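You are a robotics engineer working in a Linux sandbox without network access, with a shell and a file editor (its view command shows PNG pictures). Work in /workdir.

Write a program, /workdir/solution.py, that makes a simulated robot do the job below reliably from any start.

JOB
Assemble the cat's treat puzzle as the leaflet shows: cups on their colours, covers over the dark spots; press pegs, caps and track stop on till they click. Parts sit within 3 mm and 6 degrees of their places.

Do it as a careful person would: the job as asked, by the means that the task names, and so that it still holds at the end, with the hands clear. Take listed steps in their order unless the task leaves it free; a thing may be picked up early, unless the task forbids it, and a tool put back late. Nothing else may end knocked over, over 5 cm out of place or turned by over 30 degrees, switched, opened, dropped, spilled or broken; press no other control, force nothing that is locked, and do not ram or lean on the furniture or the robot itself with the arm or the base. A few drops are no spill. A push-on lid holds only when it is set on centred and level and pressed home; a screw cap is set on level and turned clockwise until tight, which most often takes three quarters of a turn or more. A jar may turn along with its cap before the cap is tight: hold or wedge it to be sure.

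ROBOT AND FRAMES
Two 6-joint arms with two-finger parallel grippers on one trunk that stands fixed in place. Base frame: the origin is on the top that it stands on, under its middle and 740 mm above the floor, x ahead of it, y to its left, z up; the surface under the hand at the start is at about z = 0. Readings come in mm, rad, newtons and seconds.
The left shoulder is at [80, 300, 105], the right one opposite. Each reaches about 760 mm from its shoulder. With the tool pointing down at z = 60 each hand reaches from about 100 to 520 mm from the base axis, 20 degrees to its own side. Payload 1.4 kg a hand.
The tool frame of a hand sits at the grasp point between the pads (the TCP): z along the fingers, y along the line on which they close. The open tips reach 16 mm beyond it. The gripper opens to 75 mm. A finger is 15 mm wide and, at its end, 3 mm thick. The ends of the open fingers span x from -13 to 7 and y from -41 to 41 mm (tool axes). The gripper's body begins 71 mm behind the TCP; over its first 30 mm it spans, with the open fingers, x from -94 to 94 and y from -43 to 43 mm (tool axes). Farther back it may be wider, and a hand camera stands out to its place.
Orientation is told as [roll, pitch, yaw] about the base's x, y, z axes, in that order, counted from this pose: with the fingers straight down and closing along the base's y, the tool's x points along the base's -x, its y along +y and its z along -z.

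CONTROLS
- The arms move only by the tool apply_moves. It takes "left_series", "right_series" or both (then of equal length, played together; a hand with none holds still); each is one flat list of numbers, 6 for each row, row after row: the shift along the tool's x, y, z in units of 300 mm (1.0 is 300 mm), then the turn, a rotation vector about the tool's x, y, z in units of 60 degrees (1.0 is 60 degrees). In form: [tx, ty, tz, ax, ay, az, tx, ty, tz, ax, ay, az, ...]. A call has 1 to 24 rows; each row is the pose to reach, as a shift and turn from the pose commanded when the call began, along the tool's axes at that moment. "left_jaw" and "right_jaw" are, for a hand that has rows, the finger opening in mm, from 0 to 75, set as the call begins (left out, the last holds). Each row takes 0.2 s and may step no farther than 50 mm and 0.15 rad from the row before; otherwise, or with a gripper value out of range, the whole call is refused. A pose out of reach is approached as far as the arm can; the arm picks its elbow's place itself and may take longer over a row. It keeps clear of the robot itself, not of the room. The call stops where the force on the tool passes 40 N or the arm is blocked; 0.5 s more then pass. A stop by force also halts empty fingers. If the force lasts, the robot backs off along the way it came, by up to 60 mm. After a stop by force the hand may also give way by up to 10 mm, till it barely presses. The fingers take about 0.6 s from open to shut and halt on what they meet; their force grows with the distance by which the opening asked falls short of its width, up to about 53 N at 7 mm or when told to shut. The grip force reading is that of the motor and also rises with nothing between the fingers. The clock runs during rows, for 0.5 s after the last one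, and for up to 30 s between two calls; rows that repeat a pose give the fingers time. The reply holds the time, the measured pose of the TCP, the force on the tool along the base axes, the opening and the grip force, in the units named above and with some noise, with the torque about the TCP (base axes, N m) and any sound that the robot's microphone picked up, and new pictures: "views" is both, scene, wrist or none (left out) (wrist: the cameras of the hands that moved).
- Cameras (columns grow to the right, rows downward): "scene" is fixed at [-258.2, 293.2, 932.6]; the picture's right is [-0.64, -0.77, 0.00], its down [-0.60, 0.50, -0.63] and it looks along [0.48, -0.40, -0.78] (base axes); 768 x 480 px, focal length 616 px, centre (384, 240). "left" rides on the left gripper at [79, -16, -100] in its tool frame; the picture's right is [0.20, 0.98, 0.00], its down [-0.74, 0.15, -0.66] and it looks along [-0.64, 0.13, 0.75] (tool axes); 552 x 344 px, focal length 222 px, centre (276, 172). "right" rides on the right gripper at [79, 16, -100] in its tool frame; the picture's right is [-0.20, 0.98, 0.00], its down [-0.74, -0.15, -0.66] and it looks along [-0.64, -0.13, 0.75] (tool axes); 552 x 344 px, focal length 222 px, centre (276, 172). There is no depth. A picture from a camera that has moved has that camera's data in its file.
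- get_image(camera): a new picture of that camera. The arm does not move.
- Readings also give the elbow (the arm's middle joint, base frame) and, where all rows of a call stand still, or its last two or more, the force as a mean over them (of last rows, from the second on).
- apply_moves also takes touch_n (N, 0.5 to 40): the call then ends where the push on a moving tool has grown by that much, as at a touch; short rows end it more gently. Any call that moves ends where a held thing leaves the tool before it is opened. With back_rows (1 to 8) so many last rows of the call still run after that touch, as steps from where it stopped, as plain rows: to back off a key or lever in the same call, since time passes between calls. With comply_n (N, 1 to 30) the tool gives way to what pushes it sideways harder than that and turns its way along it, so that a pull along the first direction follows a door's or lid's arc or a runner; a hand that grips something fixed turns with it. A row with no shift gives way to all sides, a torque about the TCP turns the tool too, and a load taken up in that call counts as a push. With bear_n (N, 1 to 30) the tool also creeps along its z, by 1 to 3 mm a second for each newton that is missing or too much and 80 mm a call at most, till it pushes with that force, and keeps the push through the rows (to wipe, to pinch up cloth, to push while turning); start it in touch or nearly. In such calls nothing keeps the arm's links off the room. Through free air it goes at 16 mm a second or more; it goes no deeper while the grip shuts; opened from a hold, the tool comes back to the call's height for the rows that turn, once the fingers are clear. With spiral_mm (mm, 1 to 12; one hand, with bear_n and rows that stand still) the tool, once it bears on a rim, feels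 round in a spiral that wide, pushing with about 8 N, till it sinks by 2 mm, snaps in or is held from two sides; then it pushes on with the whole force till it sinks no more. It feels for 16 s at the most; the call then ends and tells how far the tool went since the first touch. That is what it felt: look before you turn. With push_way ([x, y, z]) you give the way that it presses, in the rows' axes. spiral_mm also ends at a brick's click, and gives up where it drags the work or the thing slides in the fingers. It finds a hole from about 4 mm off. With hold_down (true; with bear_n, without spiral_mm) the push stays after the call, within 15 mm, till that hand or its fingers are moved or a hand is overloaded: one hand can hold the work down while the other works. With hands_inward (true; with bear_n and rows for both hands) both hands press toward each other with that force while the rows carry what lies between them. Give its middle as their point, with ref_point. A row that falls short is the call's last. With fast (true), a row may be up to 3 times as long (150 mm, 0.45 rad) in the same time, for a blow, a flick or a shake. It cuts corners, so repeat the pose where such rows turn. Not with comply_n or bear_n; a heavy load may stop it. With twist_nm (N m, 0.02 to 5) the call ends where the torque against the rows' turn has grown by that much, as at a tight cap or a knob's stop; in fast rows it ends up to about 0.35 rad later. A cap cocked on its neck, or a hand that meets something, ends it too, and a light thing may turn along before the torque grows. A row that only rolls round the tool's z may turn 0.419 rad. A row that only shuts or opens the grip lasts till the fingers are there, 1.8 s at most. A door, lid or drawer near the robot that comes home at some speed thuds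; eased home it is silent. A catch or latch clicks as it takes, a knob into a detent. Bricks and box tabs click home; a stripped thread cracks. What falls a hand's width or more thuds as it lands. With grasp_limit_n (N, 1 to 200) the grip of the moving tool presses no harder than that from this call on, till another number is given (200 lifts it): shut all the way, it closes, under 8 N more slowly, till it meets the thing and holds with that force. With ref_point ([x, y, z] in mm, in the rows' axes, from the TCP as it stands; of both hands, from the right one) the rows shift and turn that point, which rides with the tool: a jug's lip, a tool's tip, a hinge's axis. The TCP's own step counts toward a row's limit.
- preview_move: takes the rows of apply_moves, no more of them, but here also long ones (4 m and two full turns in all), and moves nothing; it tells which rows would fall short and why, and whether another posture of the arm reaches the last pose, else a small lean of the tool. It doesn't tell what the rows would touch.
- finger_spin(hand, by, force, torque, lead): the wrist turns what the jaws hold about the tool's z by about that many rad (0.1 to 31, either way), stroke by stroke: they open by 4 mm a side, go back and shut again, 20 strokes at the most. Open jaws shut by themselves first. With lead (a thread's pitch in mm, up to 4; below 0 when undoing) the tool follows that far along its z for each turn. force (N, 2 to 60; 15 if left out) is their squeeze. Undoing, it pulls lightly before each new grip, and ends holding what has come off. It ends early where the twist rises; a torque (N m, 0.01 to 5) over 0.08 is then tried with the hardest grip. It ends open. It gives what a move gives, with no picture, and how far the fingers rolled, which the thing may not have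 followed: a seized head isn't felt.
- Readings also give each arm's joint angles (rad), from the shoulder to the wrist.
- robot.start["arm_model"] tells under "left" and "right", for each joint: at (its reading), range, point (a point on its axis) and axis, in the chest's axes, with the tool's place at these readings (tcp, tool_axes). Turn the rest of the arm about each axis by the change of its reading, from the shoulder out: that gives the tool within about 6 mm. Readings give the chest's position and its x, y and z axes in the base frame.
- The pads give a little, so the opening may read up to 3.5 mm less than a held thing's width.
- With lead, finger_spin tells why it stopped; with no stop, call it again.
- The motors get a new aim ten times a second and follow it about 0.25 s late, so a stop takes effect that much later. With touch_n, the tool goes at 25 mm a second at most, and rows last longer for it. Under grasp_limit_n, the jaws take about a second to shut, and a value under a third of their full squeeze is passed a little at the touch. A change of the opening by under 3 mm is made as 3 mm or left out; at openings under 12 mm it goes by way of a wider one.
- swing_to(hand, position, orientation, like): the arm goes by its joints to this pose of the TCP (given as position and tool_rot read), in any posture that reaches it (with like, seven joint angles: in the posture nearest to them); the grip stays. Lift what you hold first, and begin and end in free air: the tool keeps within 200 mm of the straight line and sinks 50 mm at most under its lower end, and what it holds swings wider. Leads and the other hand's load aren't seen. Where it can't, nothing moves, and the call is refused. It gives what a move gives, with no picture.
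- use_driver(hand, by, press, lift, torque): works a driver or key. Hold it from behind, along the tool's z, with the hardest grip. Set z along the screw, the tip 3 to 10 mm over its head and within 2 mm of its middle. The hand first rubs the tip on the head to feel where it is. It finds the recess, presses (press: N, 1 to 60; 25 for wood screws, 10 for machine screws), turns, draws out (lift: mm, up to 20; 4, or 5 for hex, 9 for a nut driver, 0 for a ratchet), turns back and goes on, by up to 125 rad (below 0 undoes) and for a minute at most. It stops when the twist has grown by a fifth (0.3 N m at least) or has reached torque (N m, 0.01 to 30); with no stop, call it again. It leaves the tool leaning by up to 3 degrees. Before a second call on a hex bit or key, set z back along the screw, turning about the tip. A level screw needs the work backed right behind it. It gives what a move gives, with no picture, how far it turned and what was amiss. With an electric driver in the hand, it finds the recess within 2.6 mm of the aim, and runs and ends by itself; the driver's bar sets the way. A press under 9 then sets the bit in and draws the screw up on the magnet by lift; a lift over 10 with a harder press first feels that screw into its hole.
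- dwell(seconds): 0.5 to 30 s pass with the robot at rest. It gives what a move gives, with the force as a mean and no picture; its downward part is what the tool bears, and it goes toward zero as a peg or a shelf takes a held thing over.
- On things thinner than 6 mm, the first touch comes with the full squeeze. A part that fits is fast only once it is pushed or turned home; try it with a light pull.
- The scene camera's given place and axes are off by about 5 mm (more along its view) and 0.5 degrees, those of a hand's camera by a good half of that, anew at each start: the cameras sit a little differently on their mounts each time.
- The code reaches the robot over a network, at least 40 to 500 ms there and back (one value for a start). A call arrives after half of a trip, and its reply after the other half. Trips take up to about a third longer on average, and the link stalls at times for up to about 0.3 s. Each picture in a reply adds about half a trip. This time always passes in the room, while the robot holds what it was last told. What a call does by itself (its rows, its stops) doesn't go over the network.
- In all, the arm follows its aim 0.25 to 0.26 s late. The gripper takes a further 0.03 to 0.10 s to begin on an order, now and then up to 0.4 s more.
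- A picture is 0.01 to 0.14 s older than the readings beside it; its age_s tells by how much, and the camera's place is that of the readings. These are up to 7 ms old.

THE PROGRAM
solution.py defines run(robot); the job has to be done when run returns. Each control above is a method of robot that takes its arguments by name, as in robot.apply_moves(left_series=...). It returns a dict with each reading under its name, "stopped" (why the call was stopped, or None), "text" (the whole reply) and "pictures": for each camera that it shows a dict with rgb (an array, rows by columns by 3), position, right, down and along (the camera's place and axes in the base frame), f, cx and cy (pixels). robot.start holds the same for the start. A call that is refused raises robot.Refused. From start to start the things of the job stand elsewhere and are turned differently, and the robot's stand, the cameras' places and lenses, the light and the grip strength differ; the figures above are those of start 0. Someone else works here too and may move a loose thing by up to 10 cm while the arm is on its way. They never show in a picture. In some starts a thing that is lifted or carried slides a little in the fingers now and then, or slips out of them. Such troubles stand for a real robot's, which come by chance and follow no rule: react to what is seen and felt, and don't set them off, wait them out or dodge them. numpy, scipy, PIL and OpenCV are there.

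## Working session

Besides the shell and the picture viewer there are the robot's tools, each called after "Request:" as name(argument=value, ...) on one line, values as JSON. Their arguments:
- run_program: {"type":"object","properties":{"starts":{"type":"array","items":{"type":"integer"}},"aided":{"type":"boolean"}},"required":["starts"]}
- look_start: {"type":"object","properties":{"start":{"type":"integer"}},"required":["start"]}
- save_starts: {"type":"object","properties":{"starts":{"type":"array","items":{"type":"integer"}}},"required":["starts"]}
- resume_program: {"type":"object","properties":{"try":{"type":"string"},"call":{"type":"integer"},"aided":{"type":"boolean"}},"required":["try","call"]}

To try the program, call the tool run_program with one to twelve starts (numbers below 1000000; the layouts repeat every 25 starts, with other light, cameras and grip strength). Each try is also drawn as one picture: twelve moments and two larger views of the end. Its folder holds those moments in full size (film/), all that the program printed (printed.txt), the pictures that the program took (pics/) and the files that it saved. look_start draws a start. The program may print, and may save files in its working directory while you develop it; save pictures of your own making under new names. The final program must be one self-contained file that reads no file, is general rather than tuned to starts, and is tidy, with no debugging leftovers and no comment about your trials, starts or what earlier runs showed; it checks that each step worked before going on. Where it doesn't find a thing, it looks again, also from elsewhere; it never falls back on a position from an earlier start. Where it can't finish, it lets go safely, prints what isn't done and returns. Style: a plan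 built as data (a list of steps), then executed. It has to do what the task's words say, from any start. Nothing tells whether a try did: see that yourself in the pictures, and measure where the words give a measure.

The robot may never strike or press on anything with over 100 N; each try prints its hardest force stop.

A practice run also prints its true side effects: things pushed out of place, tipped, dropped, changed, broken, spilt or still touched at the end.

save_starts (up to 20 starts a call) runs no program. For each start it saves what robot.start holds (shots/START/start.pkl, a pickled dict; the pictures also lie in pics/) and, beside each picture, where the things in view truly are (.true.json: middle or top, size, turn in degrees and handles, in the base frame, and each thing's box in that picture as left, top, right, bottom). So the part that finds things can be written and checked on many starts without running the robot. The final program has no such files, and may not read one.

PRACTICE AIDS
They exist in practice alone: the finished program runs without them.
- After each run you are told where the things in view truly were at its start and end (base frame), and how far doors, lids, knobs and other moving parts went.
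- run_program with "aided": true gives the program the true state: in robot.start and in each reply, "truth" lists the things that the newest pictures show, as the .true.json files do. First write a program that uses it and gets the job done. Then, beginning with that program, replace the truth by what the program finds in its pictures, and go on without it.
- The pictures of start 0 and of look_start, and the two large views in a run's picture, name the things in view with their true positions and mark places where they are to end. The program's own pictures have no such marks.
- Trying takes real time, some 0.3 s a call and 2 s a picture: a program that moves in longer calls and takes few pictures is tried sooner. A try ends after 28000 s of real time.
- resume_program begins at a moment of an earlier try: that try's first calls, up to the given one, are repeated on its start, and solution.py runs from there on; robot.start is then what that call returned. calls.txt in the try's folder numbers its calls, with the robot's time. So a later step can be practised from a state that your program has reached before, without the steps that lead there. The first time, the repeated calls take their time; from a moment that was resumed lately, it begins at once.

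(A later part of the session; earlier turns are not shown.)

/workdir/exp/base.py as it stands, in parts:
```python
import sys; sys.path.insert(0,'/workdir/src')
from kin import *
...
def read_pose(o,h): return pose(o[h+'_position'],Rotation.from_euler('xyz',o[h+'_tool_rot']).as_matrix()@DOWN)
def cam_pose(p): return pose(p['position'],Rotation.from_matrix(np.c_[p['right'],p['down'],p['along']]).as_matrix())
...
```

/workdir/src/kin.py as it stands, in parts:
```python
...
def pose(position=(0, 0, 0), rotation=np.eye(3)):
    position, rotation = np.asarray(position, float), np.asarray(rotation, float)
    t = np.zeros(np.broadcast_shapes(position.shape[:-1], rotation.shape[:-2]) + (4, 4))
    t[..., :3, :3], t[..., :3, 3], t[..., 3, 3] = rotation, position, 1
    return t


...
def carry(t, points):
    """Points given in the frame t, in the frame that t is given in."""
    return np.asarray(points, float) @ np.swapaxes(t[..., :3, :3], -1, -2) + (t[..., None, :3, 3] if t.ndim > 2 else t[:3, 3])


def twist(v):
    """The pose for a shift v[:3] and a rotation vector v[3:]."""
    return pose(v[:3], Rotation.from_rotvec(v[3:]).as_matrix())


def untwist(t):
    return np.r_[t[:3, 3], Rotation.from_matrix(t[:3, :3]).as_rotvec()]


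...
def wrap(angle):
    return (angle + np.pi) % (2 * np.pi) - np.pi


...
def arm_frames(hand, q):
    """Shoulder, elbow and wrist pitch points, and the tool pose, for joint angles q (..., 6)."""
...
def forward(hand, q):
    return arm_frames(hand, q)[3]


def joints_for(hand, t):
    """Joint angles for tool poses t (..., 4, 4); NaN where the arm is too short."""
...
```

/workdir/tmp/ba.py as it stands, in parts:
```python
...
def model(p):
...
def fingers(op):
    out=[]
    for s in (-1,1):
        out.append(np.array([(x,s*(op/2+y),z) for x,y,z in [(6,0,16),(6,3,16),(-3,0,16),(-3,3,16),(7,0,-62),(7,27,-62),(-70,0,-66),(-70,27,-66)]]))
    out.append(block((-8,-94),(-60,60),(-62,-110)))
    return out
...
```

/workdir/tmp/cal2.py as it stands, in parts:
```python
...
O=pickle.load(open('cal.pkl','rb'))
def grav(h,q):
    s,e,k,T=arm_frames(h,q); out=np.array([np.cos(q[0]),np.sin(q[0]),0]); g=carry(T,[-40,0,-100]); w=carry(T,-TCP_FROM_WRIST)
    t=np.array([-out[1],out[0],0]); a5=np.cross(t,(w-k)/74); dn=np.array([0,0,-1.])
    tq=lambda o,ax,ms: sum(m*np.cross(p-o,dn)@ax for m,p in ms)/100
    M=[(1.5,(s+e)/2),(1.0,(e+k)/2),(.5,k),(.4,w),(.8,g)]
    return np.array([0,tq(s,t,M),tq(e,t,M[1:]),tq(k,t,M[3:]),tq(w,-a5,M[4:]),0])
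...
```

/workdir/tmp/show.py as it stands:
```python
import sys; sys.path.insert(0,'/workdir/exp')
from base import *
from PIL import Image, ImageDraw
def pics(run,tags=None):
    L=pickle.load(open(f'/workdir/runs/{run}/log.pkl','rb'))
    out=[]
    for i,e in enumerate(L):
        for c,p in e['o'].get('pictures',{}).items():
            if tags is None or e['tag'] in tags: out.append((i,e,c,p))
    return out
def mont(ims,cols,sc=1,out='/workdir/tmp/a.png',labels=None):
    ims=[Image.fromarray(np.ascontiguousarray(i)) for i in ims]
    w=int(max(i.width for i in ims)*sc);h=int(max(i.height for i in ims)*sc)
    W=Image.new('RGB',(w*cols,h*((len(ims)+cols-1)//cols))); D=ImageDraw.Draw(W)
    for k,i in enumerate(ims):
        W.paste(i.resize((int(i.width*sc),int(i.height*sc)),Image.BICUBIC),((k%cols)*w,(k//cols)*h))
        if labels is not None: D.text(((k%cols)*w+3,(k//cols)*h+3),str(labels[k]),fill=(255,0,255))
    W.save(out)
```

```bash
cd /workdir/tmp; python3 -c "
from show import *
P=pics('009_start10')
mont([p['rgb'][::-1,::-1] for i,e,c,p in P[:4]],2,1.5)
"; cat ../runs/009_start10/calls.txt | head -8; python3 -c "
import pickle
d=pickle.load(open('/workdir/shots/0/start.pkl','rb'))
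print({k:(type(v).__name__) for k,v in d.items()})
L=pickle.load(open('/workdir/runs/009_start10/log.pkl','rb'))
o=L[-1]['o']; print({k:(type(v).__name__) for k,v in o.items()}); print(o['text']); print({k:(v if k!='rgb' else 0) for k,v in o['pictures']['right'].items()})
"
```

```text
1 1.0 s swing_to
2 2.0 s swing_to
3 3.2 s apply_moves
4 4.2 s apply_moves
5 6.0 s apply_moves
6 7.2 s apply_moves
7 8.1 s apply_moves
8 9.0 s apply_moves
{'stopped': 'NoneType', 'text': 'str', 'clock': 'float', 'left_position': 'list', 'left_tool_rot': 'list', 'left_ft_force': 'list', 'left_torque': 'list', 'left_opening': 'float', 'left_grip_force': 'float', 'left_joint angles': 'list', 'left_elbow': 'list', 'right_position': 'list', 'right_tool_rot': 'list', 'right_ft_force': 'list', 'right_torque': 'list', 'right_opening': 'float', 'right_grip_force': 'float', 'right_joint angles': 'list', 'right_elbow': 'list', 'chest position': 'list', 'chest axes': 'list', 'pictures': 'dict', 'arm_model': 'dict'}
{'stopped': 'NoneType', 'text': 'str', 'clock': 'float', 'left_position': 'list', 'left_tool_rot': 'list', 'left_ft_force': 'list', 'left_mean force': 'list', 'left_torque': 'list', 'left_opening': 'float', 'left_grip_force': 'float', 'left_joint angles': 'list', 'left_elbow': 'list', 'right_position': 'list', 'right_tool_rot': 'list', 'right_ft_force': 'list', 'right_mean force': 'list', 'right_torque': 'list', 'right_opening': 'float', 'right_grip_force': 'float', 'right_joint angles': 'list', 'right_elbow': 'list', "right joints allow a turn about the tool's z of": 'list', 'chest position': 'list', 'chest axes': 'list', 'pictures': 'dict'}
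clock: 20.5
left_position: [362.3, 294.8, 131.7]
left_tool_rot: [-0.003, 0.009, -0.002]
left_ft_force: [2.0, 0.4, 1.5]
left_mean force: [1.53, 0.04, 0.28]
left_torque: [0.01, 0.01, 0.01]
left_opening: 75.1
left_grip_force: 0.0
left_joint angles: [0.014, 0.295, 0.0, 1.463, 1.395, 1.567, 0.012]
left_elbow: [156.8, 298.8, 358.0]
right_position: [609.4, -378.6, 207.2]
right_tool_rot: [0.006, -1.007, -0.016]
right_ft_force: [-2.7, 0.7, -1.7]
right_mean force: [-2.95, 0.66, -1.12]
right_torque: [0.01, 0.0, -0.02]
right_opening: 0.0
right_grip_force: 39.5
right_joint angles: [-0.178, 0.414, 0.0, 1.293, 0.435, 1.429, -0.087]
right_elbow: [184.0, -322.2, 347.1]
right joints allow a turn about the tool's z of: [2.094, -1.92]
chest position: [-0.1, 0.2, 105.2]
chest axes: [[1.0, 0.0, 0.0], [0.0, 1.0, 0.0], [0.0, 0.0, 1.0]]
{'position': array([ 482.9, -361.1,  194.2]), 'right': array([0.1194, 0.9776, 0.1737]), 'down': array([-0.16  , -0.1537,  0.9751]), 'along': array([ 0.9798, -0.1442,  0.1381]), 'f': 221.6, 'cx': 276.0, 'cy': 172.0, 'age_s': 0.043, 'rgb': 0}
```

View /workdir/tmp/a.png

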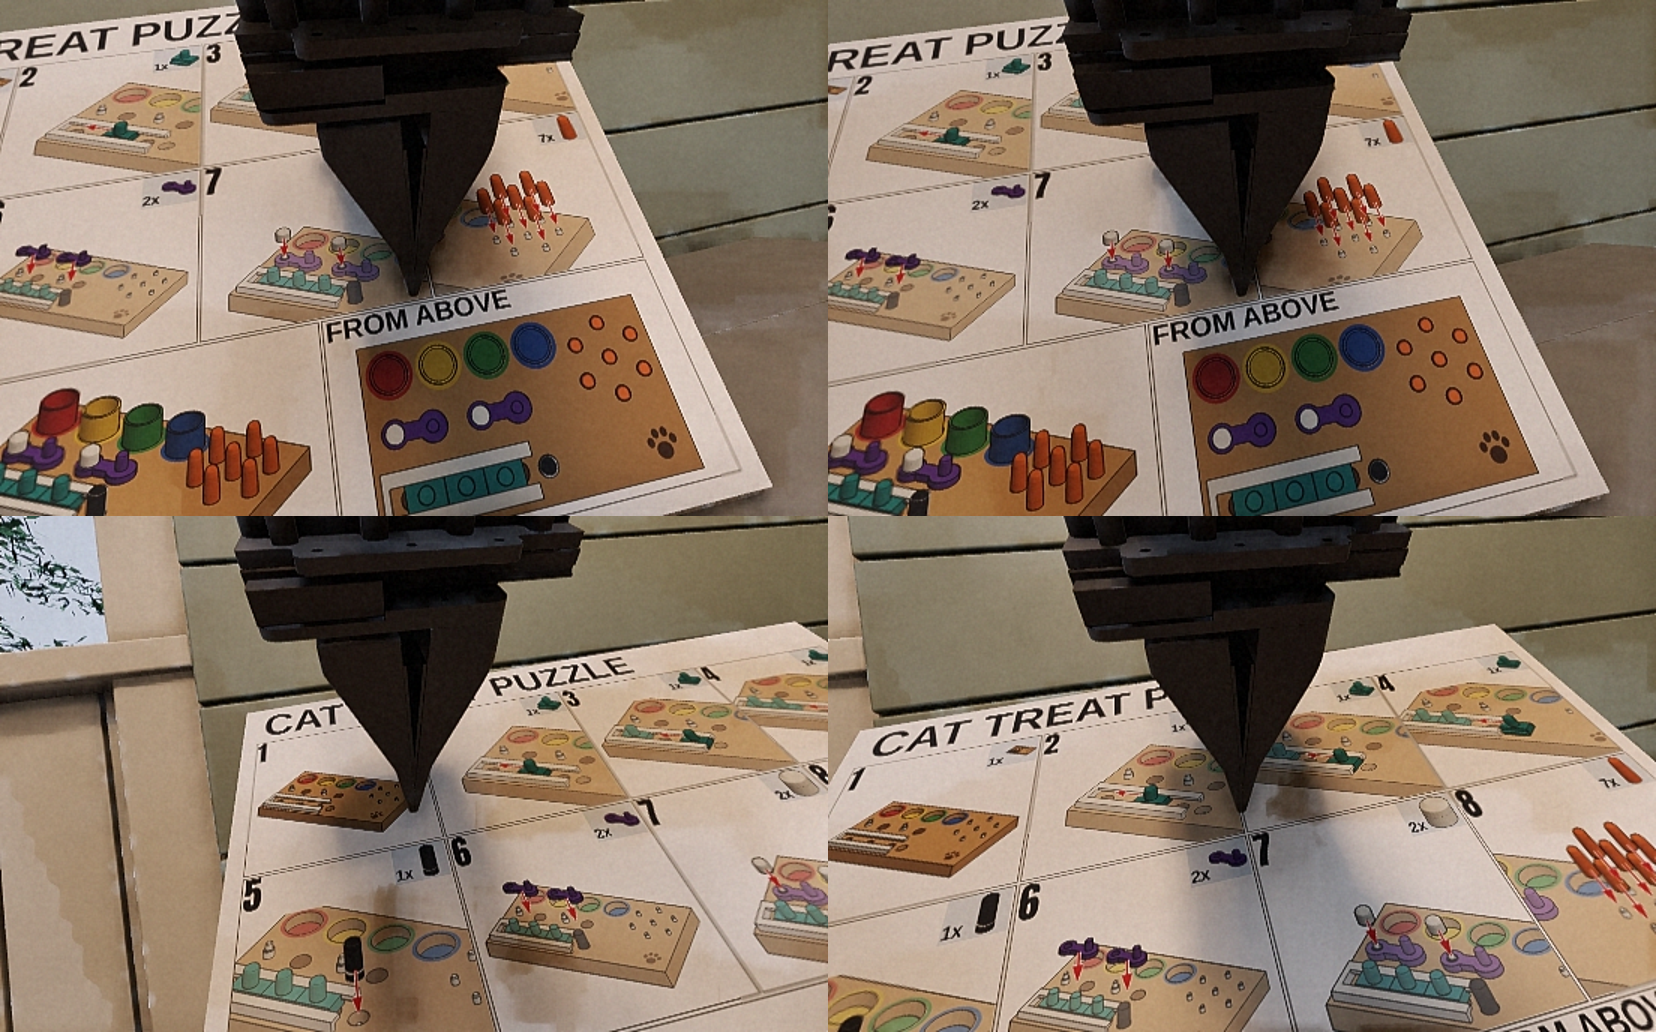

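```bash
cd /workdir; cat > src/models.py <<'EOF'
from see import *

# ---------------------------------------------------------------- the puzzle and the gripper, in mm
BOARD_TOP = 30.0
WELLS = {"red": (-146, 64), "yellow": (-86, 64), "green": (-26, 64), "blue": (34, 64)}
POSTS = [(-150, 0), (-50, 0)]
TRACK = -64.0
STOP_HOLE = (10.5, TRACK)
PINS = [(122, 32)] + [(122 + 42 * np.cos(a), 32 + 42 * np.sin(a)) for a in deg(30 + 60 * np.arange(6))]


def oval(centre, half):
    return lathe([(1, 0)], sides=20) * (*half, 1) + (*centre, 0)


def board_shapes():
    """The bare board. Its frame has z = 0 on the top face and x along the track toward the open end."""
    marks = [(lathe([(27.9, 0)], place, 48), colour) for colour, place in WELLS.items()]
    marks += [(lathe([(11.8, 0)], (u + 44, v)), "brown") for u, v in POSTS]
    marks += [(lathe([(10.9, 0)], (u, TRACK)), "brown") for u in (-143, -83, -23)]
    marks += [(lathe([(11.1, 0)], STOP_HOLE), "brown"), (oval((145.2, -74.7), (9.2, 8.4)), "brown")]
    marks += [(oval(toe, (3.8, 5.0)), "brown") for toe in [(150.3, -56.9), (139.9, -56.9), (158.3, -65), (132, -65)]]
    white = [lathe(profile, post, 16) for post in POSTS for profile in ([(6.4, 0), (6.4, 7.7)], [(3.9, 7.7), (3.9, 15.5), (2.9, 16.5)])]
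    white += [lathe([(3.9, 0), (3.9, 6.8), (2.9, 7.8)], pin, 16) for pin in PINS]
    white += [block((-166.2, -3.9), (TRACK + side * inner, TRACK + side * 28.2), heights)
              for side in (-1, 1) for inner, heights in ((13, (7.3, 10.3)), (22, (0, 7.3)))]
    white += [block((-178, -166.2), (TRACK - 28.2, TRACK + 28.2), (0, 9.4))]
    return ([Shape(points, colour, "wood", solid=False) for points, colour in marks] + [Shape(points, "white", "wood") for points in white]
            + [Shape(block((-180, 180), (-100, 100), (-BOARD_TOP, 0)), "wood", solid=False, weight=0.4)])


def part_bodies(kind):
    """The convex pieces of a part; its origin is the middle of its underside (of a cover: under its hole)."""
    if kind == "slider":
        flange = np.r_[block((-22, 22), (-17, 17), (0, 5.5)), block((-19, 19), (-20, 20), (0, 5.5))]
        return [flange, block((-22, 22), (-11.5, 11.5), (5.5, 12)), lathe([(9, 12), (9, 31), (8, 32)])]
    if kind == "cover":
        return [lathe([(15, 0), (15, 8)]), block((0, 44), (-9, 9), (0, 7.4)), lathe([(17, 0), (17, 7.2)], (44, 0)),
                lathe([(6.8, 7.2), (6.8, 25), (5.8, 26)], (44, 0))]
    return [lathe({"cap": [(11, 0), (11, 13.5), (8.4, 18)], "cup": [(22, 0), (22, 44)], "stop": [(10, 0), (10, 42)],
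                   "peg": [(9, 0), (8.8, 9), (8.1, 30), (6.5, 37)]}[kind])]


FINGER = np.array([  # z, x on the camera's side, x on the far side, outer y, inner y on the camera's side, inner y on the far side
    (17.9, 3.6, -2.8, 2.3, 0, 0), (14.9, 5.2, -5.6, 2.8, 0, 0), (3.9, 5.6, -14.7, 4.8, 0, -0.2), (-8.1, 4.7, -25.8, 7.2, -0.8, 0.4),
    (-28.1, 4.9, -46.2, 14.8, 1.1, 2.2), (-53.1, 4.3, -79.9, 26.4, 4, 1.9), (-61.1, 3.9, -92, 26, 5, 2.3)])


def gripper_shapes(opening):
    """Both fingers and the gripper's body, in the tool's frame."""
    shapes = [Shape(block((8, -94), (-55, 55), (-62, -110)), "black", weight=0)]
    for side in (-1, 1):
        rings = np.array([[(near, outer, z), (near, near_in, z), (far, 0.8 * outer, z), (far, far_in, z)]
                          for z, near, far, outer, near_in, far_in in FINGER])
        rings = (rings + (0, opening / 2, 0)) * (1, side, 1)
        shapes += [Shape(rings[a:b].reshape(-1, 3), "black") for a, b in ((0, 3), (2, 4), (3, 5), (4, 7))]
    return shapes
EOF
cat tmp/cal.py | head -40; python3 - <<'EOF'
import sys; sys.path.insert(0,'/workdir/tmp')
from show import *
O=pickle.load(open('/workdir/tmp/cal.pkl','rb'))
for run,D in O.items():
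    h=D[0]['h']; print(run,len(D))
    C=twist(np.mean([untwist(d['C']) for d in D],0))
    q=np.array([joints_for(h,d['Tr']) for d in D]); qc=np.array([joints_for(h,d['cmd']) for d in D])
    qt=np.array([joints_for(h,D[0]['B']@inv(d['t'])@d['C']) for d in D])
    for i in range(0,26):
        print(i,((qc[i]-qc[0])*1000).round(0),((q[i]-q[0])*1000).round(1),((qt[i]-q[i]-qt[0]+q[0])*1000).round(1))
    break
EOF
```

```text
from ba import *
p=dict(PAR); p.update({'wu0': -146, 'wdu': 60.0, 'wv': 64.2, 'wr': 27.9, 'su0': -106.0, 'su1': -6.0, 'sv': 0.1, 'sr': 11.8, 'tu0': -143, 'tu1': -83.0, 'tu2': -23, 'tv': -63.9, 'tr': 10.9, 'hu': 10.5, 'hr': 11.1, 'pu0': -150.1, 'pu1': -50.1, 'pv': 0.1, 'pr': 6.4, 'ph': 7.7, 'qr': 3.9, 'qh': 16.5, 'nu': 122, 'nv': 32., 'nR': 42.0, 'nr': 3.9, 'nh': 7.8, 'ri': 13.0, 'ro': 28.2, 'rh': 10.3, 're': -3.9, 'rs': -166.2, 'rb': -178.0, 'H': 30, 'W': 100, 'eo': 28.3, 'eh': 9.4})
S=model(p)
if __name__=='__main__':
  out={}
  for run,y,h in [('007_start25',-200,'right'),('007_start11',200,'left')]:
    B=pose((325,y,30),rot(2,-np.pi/2)); D=[]; prev=None
    for i,e,c,sh in pics(run,['step','cal']):
        pic=Picture(sh); Tr=read_pose(e['last'],c); C=inv(pic.place)@Tr
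        pic.hidden=cv2.dilate(pic.cover([carry(C,f) for f in fingers(75)]),np.ones((13,13),np.uint8))
        g=inv(pic.place)@B; t=coarse(pic,S,g) if e['tag']=='cal' or prev is None else prev
        F=fit_outline(pic,S,g,[20,20,20,.1,.1,.1],(8,6,4,3,2),start=t); prev=F.t
        D.append(dict(tag=e['tag'],t=F.t,cov=F.cov,share=F.share,n=F.agree,Tr=Tr,C=C,cmd=e['cmd'][c],h=h,B=B,F=e['last'][c+'_ft_force']))
    out[run]=D; print(np.array([d['share'] for d in D if d['tag']=='cal']))
  pickle.dump(out,open('cal.pkl','wb'))
007_start25 89
0 [0. 0. 0. 0. 0. 0.] [0. 0. 0. 0. 0. 0.] [0. 0. 0. 0. 0. 0.]
1 [-1.  4. -4.  1.  0. -1.] [-0.4  3.   1.5 -1.8 -1.1 -0.4] [-0.8  1.3 -2.4  1.5  0.4 -1. ]
2 [-2.  7. -9.  2.  0. -2.] [-1.5  6.6  2.5 -2.3 -0.6 -0.5] [-0.2  1.  -1.9  0.5 -0.  -0.1]
3 [ -4.  14. -18.   4.   0.  -4.] [-3.7 15.   0.9 -0.4 -1.4 -0.7] [-0.2 -0.1 -0.9  0.1 -0.3  0.6]
4 [ -6.  21. -27.   5.   0.  -6.] [-5.4 22.4 -5.4 -0.5 -1.  -0.4] [ 0.9  0.5 -2.   0.1 -0.1  1.6]
5 [ -9.  28. -36.   7.   0.  -9.] [ -8.1  28.3 -14.9  -0.4  -0.3  -2.1] [ 0.6 -0.2 -0.5 -1.1 -0.3  1.2]
6 [ -6.  21. -27.   5.   0.  -6.] [ -7.6  28.5 -15.6   0.1  -0.3  -1.5] [ 0.1  0.8 -1.3 -0.8 -0.3  0.8]
7 [ -4.  14. -18.   4.   0.  -4.] [ -6.3  27.6 -14.8  -1.7  -1.   -1.3] [-1.   0.7 -0.9  0.  -0.4  0.4]
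8 [-2.  7. -9.  2.  0. -2.] [-4.9 26.4 -3.6 -1.8 -1.4  0.1] [-1.6  1.3 -0.2 -0.8 -0.2 -0.1]
9 [0. 0. 0. 0. 0. 0.] [-5.  22.9  3.3 -2.8  0.6 -0. ] [-2.9  1.7 -1.1 -0.4 -0.1 -0.2]
10 [ 2. -7.  9. -2.  0.  2.] [-2.9 14.4 12.  -3.   0.6  0.2] [-4.6  1.7 -1.1 -0.3  0.2 -0.3]
11 [  4. -14.  17.  -3.   0.   4.] [-1.5  7.3 22.5 -6.4  0.6  3.5] [-5.9  2.1 -1.2 -0.1 -0.  -0.9]
12 [  7. -21.  26.  -5.   0.   7.] [-1.6  1.  28.7 -6.3  0.6  3.5] [-5.7  2.3 -0.7 -0.5 -0.3 -0.4]
13 [  4. -14.  17.  -3.   0.   4.] [-1.8  1.2 29.  -7.8  0.3  4.2] [-5.3  2.1 -0.9 -0.4 -0.3 -0. ]
14 [ 2. -7.  9. -2.  0.  2.] [-2.9  1.6 29.  -8.1  0.3  3.1] [-4.4  2.1 -1.5 -0.  -0.3  0.1]
15 [0. 0. 0. 0. 0. 0.] [-2.9  1.6 21.8 -6.9 -1.   5.1] [-3.5  1.1 -1.1 -1.5  0.2 -0.3]
16 [-2.  7. -9.  2.  0. -2.] [-5.9  5.4 15.  -7.4 -0.3  4.2] [-1.4  1.  -1.3 -0.7  0.   0.7]
17 [  1.   8. -10.   2.   0.   1.] [-3.4  8.7 11.7 -7.4 -0.3  2.7] [-3.3 -0.1 -1.2 -0.3 -0.3  0.3]
18 [  3.  10. -12.   2.   0.   3.] [-3.7  8.9 11.1 -6.9 -0.3  2.3] [-3.2  0.8 -2.  -0.1  0.1  0.3]
19 [  9.  13. -16.   3.   0.   9.] [-0.4 12.1  5.9 -6.8 -1.   7.7] [-5.9  0.1  0.1 -1.9  0.1 -0.4]
20 [ 15.  15. -19.   4.   0.  15.] [ 3.2 16.7 -0.3 -6.   0.8 11.2] [-5.8  1.2 -2.7 -0.1 -0.5 -0.4]
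21 [ 20.  18. -23.   5.   0.  20.] [ 9.2 15.3  0.3 -7.1  0.1 17.3] [-6.4 -0.1 -0.5 -1.3 -0.3 -0.4]
22 [ 15.  15. -19.   4.   0.  15.] [ 7.8 15.8 -0.3 -7.   0.1 15.8] [-5.  -0.  -0.7 -0.7 -0.3  0.2]
23 [  9.  13. -16.   3.   0.   9.] [ 4.2 16.  -0.6 -6.9  0.1 16.3] [-1.6  0.5 -1.  -0.9 -0.2  0.3]
24 [  3.  10. -12.   2.   0.   3.] [ 2.7 15.6 -0.5 -6.6  0.1 14.7] [-0.   0.8 -0.7 -2.  -0.3  1.2]
25 [-2.  7. -9.  2.  0. -2.] [-2.5 15.8 -0.8 -7.3 -0.3 11.5] [ 0.3  1.2 -1.8 -0.2  0.2  1.6]
```

```bash
cd /workdir; python3 - <<'EOF'
import sys; sys.path.insert(0,'/workdir/tmp')
from show import *
R=[]
for s in range(40):
    d=pickle.load(open(f'/workdir/shots/{s}/start.pkl','rb'))
    r=[]
    for h in ('left','right'):
        m=d['arm_model'][h]
        C=inv(read_pose(d,h))@cam_pose(d['pictures'][h])
        r+=list(untwist(C))+[d['pictures'][h]['f']]
        q=joints_for(h,read_pose(d,h)); j=d[h+'_joint angles']
        r+=[q[0]-j[0],q[1]-j[1],q[2]-j[3]]
    R.append(r+d['chest position'])
R=np.array(R); np.set_printoptions(precision=4)
print(R.mean(0)); print(R.std(0))
print(str(d['arm_model']['left'])[:900])
EOF
```

```text
[  78.6496  -16.3227 -100.1164   -0.5993   -0.4877    1.304   221.6      -0.0175   -0.0004    0.0003   78.6765   16.3071 -100.0399   -0.5147   -0.6327    1.69    221.6      -0.0002    0.0001
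   -0.0001   -0.01      0.0525  105.0225]
[0.3006 0.2094 0.2741 0.0011 0.0012 0.001  0.     0.0012 0.001  0.0015 0.3937 0.2526 0.4135 0.0012 0.0009 0.0011 0.     0.0008 0.001  0.0014 0.1136 0.1095 0.0935]
{'at': [0.00803, 0.44296, 0.0, 1.31127, 1.42227, 1.56399, 0.0096], 'range': [[-2.58309, 3.01942], [-1.53589, 2.05949], [0.0, 0.0], [0.03491, 3.05433], [-1.53589, 1.53589], [0.03491, 3.10669], [-2.05949, 2.05949]], 'point': [[60.0, 300.0, -40.9], [80.0, 299.8, 0.0], [80.0, 299.8, 0.0], [193.2, 298.9, 238.5], [445.0, 296.9, 252.8], [481.9, 296.6, 177.5], [441.2, 296.7, 143.6]], 'axis': [[0.0, 0.0, -1.0], [0.0081, 1.0, 0.0], [0.0, 0.0, 0.0], [0.0081, 1.0, 0.0], [0.0081, 1.0, 0.0], [0.9994, -0.0081, -0.035], [0.035, 0.0066, 0.9994]], 'slides': [False, False, False, False, False, False, False], 'tcp': [392.6, 295.8, 14.2], 'tool_axes': [[-0.9994, -0.0015, 0.035], [-0.0017, 1.0, -0.0065], [-0.035, -0.0066, -0.9994]]}
```

```bash
cd /workdir; cat > src/arm.py <<'EOF'
from models import *

# ---------------------------------------------------------------- where the hands really are, and moving them
HANDS = ("left", "right")
PLAY = np.array([3.3, 0.6, 0.3, 0.5, 0.6, 1.5]) / 1000  # half the backlash of each joint
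STICTION = np.array([4.5, 9.0, 8.5, 6.0, 7.0, 7.5]) / 1000  # how far each joint trails its command
STIFFNESS = np.array([80.0, 80.0, 80.0, 40.0, 10.0, 10.0]) * 1000  # N mm per rad


def read_pose(reply, hand):
    return pose(reply[hand + "_position"], Rotation.from_euler("xyz", reply[hand + "_tool_rot"]).as_matrix() @ DOWN)


def gravity(hand, q):
    """The moment of the arm's weight about each joint, in rough units."""
    shoulder, elbow, knuckle, t = arm_frames(hand, np.asarray(q)[..., None, :] + np.r_[np.zeros((1, 6)), np.eye(6) * 1e-4])
    heights = (0.75 * shoulder + 1.25 * elbow + knuckle)[..., 2] + t[..., 2, :] @ (0.4 * np.r_[-TCP_FROM_WRIST, 1] + (-32, 0, -80, 0.8))
    return (heights[..., :1] - heights[..., 1:]) * 100


def jacobian(hand, q, point):
    """How a point that rides with the tool shifts, and the tool turns, for each joint (base axes)."""
    t = forward(hand, q + np.r_[np.zeros((1, 6)), np.eye(6) * 1e-5])
    places = t[:, :3] @ np.r_[point, 1]
    return np.c_[places[1:] - places[0], Rotation.from_matrix(t[1:, :3, :3] @ t[0, :3, :3].T).as_rotvec()].T * 1e5


class Gauge:
    """A Kalman filter for what the readings leave out, learnt from pictures of the board and of the fingers.

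    For each hand: joint offsets, sag, backlash, a remainder that fades as the arm moves, and the camera's mount.
    Last come the board's x, y and yaw."""

    LOCAL = 0.002

    def __init__(self, start):
        self.mounts = {hand: inv(read_pose(start, hand)) @ Picture(start["pictures"][hand]).place for hand in HANDS}
        mean = np.r_[np.zeros(6), 0, 0.0004, 0.0028, 0.0105, -0.0055, 0, PLAY, np.zeros(12)]
        spread = np.r_[[0.035] * 6, 1e-6, 0.0006, 0.001, 0.004, 0.004, 1e-6, 0.0004 + PLAY / 4, [self.LOCAL] * 6, [3.0] * 3, [0.006] * 3]
        self.x, self.cov = np.r_[mean, mean, 0, 0, 0], np.diag(np.r_[spread, spread, 10, 10, 0.04] ** 2)

    def terms(self, hand, x=None):
        return (self.x if x is None else x)[30 * HANDS.index(hand):][:30].reshape(5, 6)

    def error(self, hand, load, slack, x=None):
        offset, sag, play, local, _ = self.terms(hand, x)
        return offset + sag * load - play * slack + local

    def mount(self, hand, x=None):
        return self.mounts[hand] @ twist(self.terms(hand, x)[4])

    def board(self, x=None):
        x = self.x if x is None else x
        return pose((x[-3], x[-2], BOARD_TOP), rot(2, x[-1]))

    def set_board(self, x, y, yaw):
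        self.x[-3:] = x, y, yaw
        self.cov[-3:], self.cov[:, -3:] = 0, 0
        self.cov[-3:, -3:] = np.diag([10.0, 10.0, 0.04]) ** 2

    def loosen_board(self, by):
        self.cov[-3:, -3:] += np.diag([by, by, by / 150]) ** 2

    def moved(self, hand, turned):
        """Let the local remainder fade after the joints have turned by that much."""
        keep = np.exp(-(turned + 0.3 * turned.max() + 0.004) / 0.5)
        k = 30 * HANDS.index(hand) + 18 + np.arange(6)
        self.x[k] *= keep
        self.cov[k] *= keep[:, None]
        self.cov[:, k] *= keep
        self.cov[k, k] += self.LOCAL ** 2 * (1 - keep ** 2)

    def expect(self, model, x=None):
        """The pose that a model of the state gives, and its slope."""
        x = self.x if x is None else x
        t = model(x)
        near = inv(t) @ np.array([model(x + step) for step in np.eye(len(x)) * 1e-5])
        return t, np.c_[near[:, :3, 3], Rotation.from_matrix(near[:, :3, :3]).as_rotvec()].T * 1e5

    def learn(self, model, guess, spread, fit):
        """Take in an outline fit that began at `guess` with the covariance `spread`."""
        told = np.linalg.inv(fit.cov) - np.linalg.inv(spread)
        pull = np.linalg.solve(spread, untwist(inv(guess) @ fit.t))
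        prior, x = np.linalg.inv(self.cov), self.x
        for _ in range(3 if np.linalg.norm(fit.t[:3, 3] - guess[:3, 3]) > 2 else 1):
            t, slope = self.expect(model, x)
            info = prior + slope.T @ told @ slope
            x = x + np.linalg.solve(info, slope.T @ (pull - told @ untwist(inv(fit.t) @ t)) - prior @ (x - self.x))
        cov = np.linalg.inv(info)
        self.x, self.cov = x, (cov + cov.T) / 2


class Arm:
    """One arm, moved along paths of true joint angles; makes up for sag, friction and backlash."""

    def __init__(self, robot, hand, gauge):
        self.robot, self.hand, self.gauge = robot, hand, gauge
        self.read = joints_for(hand, read_pose(robot.start, hand))
        self.slack, self.heading = np.zeros(6), np.zeros(6)
        self.aim = self.read + self.droop(self.read)
        self.lag = np.c_[np.zeros(6), STICTION]
        self.lag_cov = np.tile(np.diag([0.008, 0.002]) ** 2, (6, 1, 1))
        self.opening = self.jaw = robot.start[hand + "_opening"]
        self.reply = robot.start

    def droop(self, q):
        return gravity(self.hand, q) * (0, 0, 0.0035, 0, -0.015, 0) + (0, 0, -0.02, 0, 0, 0)

    @property
    def q(self):
        return self.read + self.gauge.error(self.hand, gravity(self.hand, self.read), self.slack)

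    @property
    def tool(self):
        return forward(self.hand, self.q)

    def camera_model(self):
        """The camera's true pose at this moment, as a function of the gauge's state."""
        read, slack, load = self.read.copy(), self.slack.copy(), gravity(self.hand, self.read)
        return lambda x: forward(self.hand, read + self.gauge.error(self.hand, load, slack, x)) @ self.gauge.mount(self.hand, x)

    def commands(self, path):
        """Joint commands that drag the joints along a path of true angles."""
        load = gravity(self.hand, path)
        centre, band = self.lag.T
        slack, at, trail = self.slack, self.q, self.aim - self.read - self.droop(self.read) - centre
        out = []
        for q, droop, weight in zip(path, self.droop(path), load):
            go = np.abs(q - at) > 0.0005
            slack, trail = np.where(go, np.sign(q - at), slack), np.where(go, np.sign(q - at) * band, trail)
            at = np.where(go, q, at)
            out.append(at - self.gauge.error(self.hand, weight, slack) + droop + centre + trail)
        return np.array(out)

    def send(self, aims, jaw=None, look=False, free=True, **options):
        """Play joint commands as rows, in as many calls as that takes; a stop ends it."""
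        aims = self.within_limits(np.asarray(aims))
        self.jaw = self.jaw if jaw is None else float(np.clip(jaw, 0, 75))
        for first in range(0, len(aims), 24):
            batch = aims[first:first + 24]
            rows = [untwist(t) / np.repeat([300, np.pi / 3], 3) for t in inv(forward(self.hand, self.aim)) @ forward(self.hand, batch)]
            asked = {self.hand + "_series": np.ravel(rows).tolist(), **options}
            if jaw is not None and first == 0:
                asked[self.hand + "_jaw"] = self.jaw
            if look and first + 24 >= len(aims):
                asked["views"] = "wrist"
            reply = self.robot.apply_moves(**asked)
            self.take(reply, batch, free and not reply["stopped"])
            if reply["stopped"] or "bear_n" in options:
                self.aim = self.read + self.droop(self.read) + self.lag[:, 0]
                self.lag_cov[:, 0, 0] += 0.01 ** 2
                break
        return reply

    def within_limits(self, aims):
        """The same commands with rows put in between where a step would be too long."""
        out = [self.aim]
        for aim in aims:
            step = untwist(inv(forward(self.hand, out[-1])) @ forward(self.hand, aim))
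            count = int(max(np.linalg.norm(step[:3]) / 48, np.linalg.norm(step[3:]) / 0.144)) + 1
            out += list(np.linspace(out[-1], aim, count + 1)[1:])
        return np.array(out[1:])

    def take(self, reply, aims, free):
        """Follow the backlash through the rows, and learn how the joints trail their commands."""
        read = joints_for(self.hand, read_pose(reply, self.hand))
        centre, band = self.lag.T
        at, heading, turned = self.read, np.zeros(6), np.zeros(6)
        pulled = aims - self.droop(aims) - centre if free else []
        for k, aim in enumerate(list(pulled) + [read]):
            now = np.clip(at, aim - band, aim + band) if k < len(pulled) else read
            if k < len(pulled):
                heading = np.where(np.abs(now - at) > 0.0003, np.sign(now - at), heading)
            if k != len(pulled) - 1:
                self.slack = np.clip(self.slack + (now - at) / PLAY, -1, 1)
                turned, at = turned + np.abs(now - at), now
        self.gauge.moved(self.hand, turned)
        self.lag_cov[:, 0, 0] += 0.0005 ** 2 + np.minimum(turned.max(), 0.5) * 0.004 ** 2
        trail = aims[-1] - read - self.droop(read)
        for j in np.flatnonzero(heading):
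            h = np.array([1, heading[j]])
            gain = self.lag_cov[j] @ h / (h @ self.lag_cov[j] @ h + 0.001 ** 2)
            self.lag[j] += gain * np.clip(trail[j] - h @ self.lag[j], -0.02, 0.02)
            self.lag_cov[j] -= np.outer(gain, h @ self.lag_cov[j]) - np.diag([0, 0.0002 ** 2])
        self.lag[:, 1] = np.clip(self.lag[:, 1], STICTION / 3, STICTION * 2)
        self.aim, self.read, self.reply, self.opening = aims[-1], read, reply, reply[self.hand + "_opening"]

    def paced(self, path, speed):
        """Rows along a dense path: `speed` mm a row at the most, easing in and out."""
        path = np.r_[[self.q], path]
        t = forward(self.hand, path)
        turns = Rotation.from_matrix(np.swapaxes(t[:-1, :3, :3], 1, 2) @ t[1:, :3, :3]).magnitude()
        steps = np.maximum(np.linalg.norm(np.diff(t[:, :3, 3], axis=0), axis=1), np.maximum(turns, np.abs(np.diff(path, axis=0)).max(1) * 0.6) * 320)
        along = np.r_[0, np.cumsum(steps + 1e-9)]
        count = int(along[-1] / speed + 1.6)
        pace = np.minimum(np.minimum(np.arange(count) + 1, 2 * (count - np.arange(count)) - 1), 3.0 if count > 2 else 1.5)
        pace[-1] = min(pace[-1], 1)
        marks = np.cumsum(pace) / pace.sum() * along[-1]
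        return np.stack([np.interp(marks, along, column) for column in path.T], -1)

    def follow(self, path, speed=42, rest=0, **options):
        aims = self.commands(self.paced(path, speed))
        return self.send(np.r_[aims, np.tile(aims[-1], (rest, 1))], **options)

    def line(self, target, start=None):
        """True joint angles along the straight way to a tool pose."""
        start = self.tool if start is None else start
        turn = Rotation.from_matrix(start[:3, :3].T @ target[:3, :3]).as_rotvec()
        share = np.linspace(0, 1, int(np.linalg.norm(target[:3, 3] - start[:3, 3]) / 8 + np.linalg.norm(turn) * 20) + 2)[1:, None]
        return joints_for(self.hand, pose(start[:3, 3] + share * (target - start)[:3, 3], start[:3, :3] @ Rotation.from_rotvec(share * turn).as_matrix()))

    def stay(self, rows=1, **options):
        return self.send(np.tile(self.aim, (rows, 1)), **options)

    def settle(self, target, point=(0, 0, 0), within=0.4, tries=4):
        """Bring a point that rides with the tool to where it lies at the target pose; the wrist rests if it can."""
        for _ in range(tries):
            q, now = self.q, self.tool
            miss = np.r_[carry(target, point) - carry(now, point), Rotation.from_matrix(target[:3, :3] @ now[:3, :3].T).as_rotvec()]
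            if np.linalg.norm(miss[:3]) < within and np.linalg.norm(miss[3:]) < 0.015:
                break
            slope = jacobian(self.hand, q, point)
            step = np.linalg.solve(slope, miss)
            step[3:] *= np.abs(step[3:]) > 0.007
            step[:3] = np.linalg.solve(slope[:3, :3], miss[:3] - slope[:3, 3:] @ step[3:])
            self.send(self.commands([q + step] * 2))
        return np.linalg.norm(carry(target, point) - carry(self.tool, point))
EOF
cat > exp/dev.py <<'EOF'
import sys,pickle,time
sys.path.insert(0,'/workdir/src')
import numpy as np
np.set_printoptions(precision=2,suppress=True,linewidth=200)
class Log:
    """wraps robot, logs every call"""
    def __init__(s,robot):
        s._r=robot; s.log=[]; s.tag=''; s.start=robot.start; s.Refused=robot.Refused; s.truth={}; s.n=0
        s.note(robot.start)
    def note(s,o):
        s.last_truth=o.get('truth') or getattr(s,'last_truth',None)
    def __getattr__(s,name):
        f=getattr(s._r,name)
        def g(**k):
            o=f(**k); s.n+=1; s.note(o); s.log.append(dict(n=s.n,name=name,args=k,tag=s.tag,o=o)); return o
        return g
    def save(s): pickle.dump(dict(start=s.start,log=s.log),open('log.pkl','wb'))
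EOF
cd tmp; python3 - <<'EOF'
import sys; sys.path.insert(0,'/workdir/src')
from arm import *
import re
src=open('cal2.py').read(); exec(src[src.index('def grav'):src.index('for run')])
q=np.array([.3,.4,1.3,1.2,.3,.5]); print(grav('left',q),gravity('left',q))
EOF
```

```text
[ 0.          9.36728504  5.82046278  0.30533178 -0.16642254  0.        ] [ 0.          9.36766739  5.82042568  0.30526395 -0.16644692 -0.01172856]
```

```bash
cd /workdir; cat > src/find.py <<'EOF'
from arm import *

# ---------------------------------------------------------------- finding the board and the leaflet
BOARD = board_shapes()


def plan_view(picture, camera, xs, ys, height):
    """What the picture shows of a level plane, on a grid: colours, and whether each point is in sight."""
    seen_at = carry(inv(camera), np.stack(np.meshgrid(xs, ys, [height], indexing="ij"), -1)[:, :, 0].reshape(-1, 3))
    pixels = picture.project(seen_at).reshape(len(xs), len(ys), 2)
    return picture.sample(pixels), picture.inside(pixels) & (seen_at[:, 2] > 8).reshape(pixels.shape[:2]) & (picture.at(picture.hidden, pixels) == 0)


def match_board(picture, camera, yaws):
    """Score, x, y and yaw of the best match of the board's colours, seen from above."""
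    cell = 4.0
    xs, ys = np.arange(-150, 800, cell), np.arange(-750, 750, cell)
    rgb, seen = plan_view(picture, camera, xs, ys, BOARD_TOP)
    hsv = hsv_of(rgb)
    maps = {colour: (likeness(hsv, colour) * seen).astype(np.float32) for colour in (*WELLS, "wood", "white")}
    grid = np.stack(np.meshgrid(*[np.arange(-56, 57) * cell] * 2, indexing="ij"), -1)
    best = (-1.0, 0.0, 0.0, 0.0)
    for yaw in yaws:
        u, v = np.moveaxis(grid @ rot(2, yaw)[:2, :2], -1, 0)
        outside = np.maximum(np.abs(u) - 180, np.abs(v) - 100)
        rails = (np.abs(np.abs(v - TRACK) - 21) < 8) & (np.abs(u + 88) < 88)
        stamps = {colour: np.abs(np.hypot(u - at[0], v - at[1]) - 22) < 7 for colour, at in WELLS.items()}
        wood = (outside < 0) & ~rails & ~sum(np.hypot(u - at[0], v - at[1]) < 28 for at in WELLS.values()).astype(bool)
        rim = (outside > 6) & (outside < 22)
        stamps = {colour: stamp / stamp.sum() for colour, stamp in stamps.items()}
        stamps["white"], stamps["wood"] = rails / rails.sum() - 0.7 * wood / wood.sum(), 3 * wood / wood.sum() - 1.5 * rim / rim.sum()
        score = sum(cv2.matchTemplate(maps[colour], stamp.astype(np.float32), cv2.TM_CCORR) for colour, stamp in stamps.items()) / 8
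        i, j = np.unravel_index(score.argmax(), score.shape)
        best = max(best, (float(score[i, j]), xs[i + 56], ys[j + 56], yaw))
    return best
EOF
cd tmp; cat > t1.py <<'EOF'
import sys,json,pickle,time; sys.path.insert(0,'/workdir/src')
from find import *
for s in range(40):
    d=pickle.load(open(f'/workdir/shots/{s}/start.pkl','rb')); P=Picture(d['pictures']['scene'])
    t0=time.time(); b=match_board(P,P.place,deg(np.arange(0,360,8))); b=match_board(P,P.place,b[3]+deg(np.arange(-6,7,2)))
    T=[t for t in json.load(open(f'/workdir/shots/{s}/pics/000_scene.true.json'))['things'] if 'board' in t['name']]
    T=T[0] if T else dict(centre=[0,0],yaw=0)
    print(s,round(b[0],2),b[1]-T['centre'][0],b[2]-T['centre'][1],round(np.degrees(wrap(b[3]-deg(T['yaw'])))),round(time.time()-t0,1),end=' | ')
EOF
python3 t1.py
```

```text
0 0.6 1.0 -6.0 0 0.8 | 1 0.5 9.0 14.0 -2 1.2 | 2 0.55 1.0 -12.0 -1 1.0 | 3 0.57 -1.0 -12.0 -1 1.0 | 4 0.38 -11.0 16.0 -2 1.0 | 5 0.46 -3.0 -17.0 -1 1.0 | 6 0.57 2.0 20.0 0 1.0 | 7 0.61 9.0 -11.0 1 1.0 | 8 0.52 10.0 1.0 1 1.0 | 9 0.43 1.0 -1.0 0 0.9 | 10 0.41 1.0 -6.0 -2 0.9 | 11 0.53 5.0 -18.0 2 0.9 | 12 0.41 5.0 -3.0 2 0.8 | 13 0.46 -4.0 -3.0 -1 0.9 | 14 0.34 -7.0 6.0 -2 0.9 | 15 0.51 6.0 -9.0 0 0.9 | 16 0.57 -4.0 -1.0 0 1.0 | 17 0.43 -7.0 -18.0 -4 0.8 | 18 0.53 -15.0 1.0 0 0.9 | 19 0.63 4.0 -4.0 0 0.9 | 20 0.53 8.0 1.0 1 0.9 | 21 0.42 16.0 -13.0 0 0.9 | 22 0.42 0.0 6.0 3 0.9 | 23 0.54 -7.0 4.0 2 0.8 | 24 0.42 -7.0 2.0 -2 0.8 | 25 0.38 -35.0 10.0 8 0.8 | 26 0.33 -3.0 -14.0 0 0.8 | 27 0.58 13.0 -4.0 1 0.9 | 28 0.5 -1.0 -24.0 -1 0.8 | 29 0.61 1.0 -4.0 0 0.8 | 30 0.45 -3.0 -21.0 -1 1.1 | 31 0.53 -2.0 -8.0 0 1.2 | 32 0.63 1.0 -7.0 1 1.3 | 33 0.49 6.0 9.0 -1 1.1 | 34 0.43 9.0 -13.0 0 0.7 | 35 0.54 13.0 -2.0 0 0.9 | 36 0.47 1.0 6.0 0 1.0 | 37 0.6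 9.0 -3.0 0 0.9 | 38 0.58 -16.0 -3.0 -1 1.0 | 39 0.53 1.0 2.0 -2 1.2 | 
```

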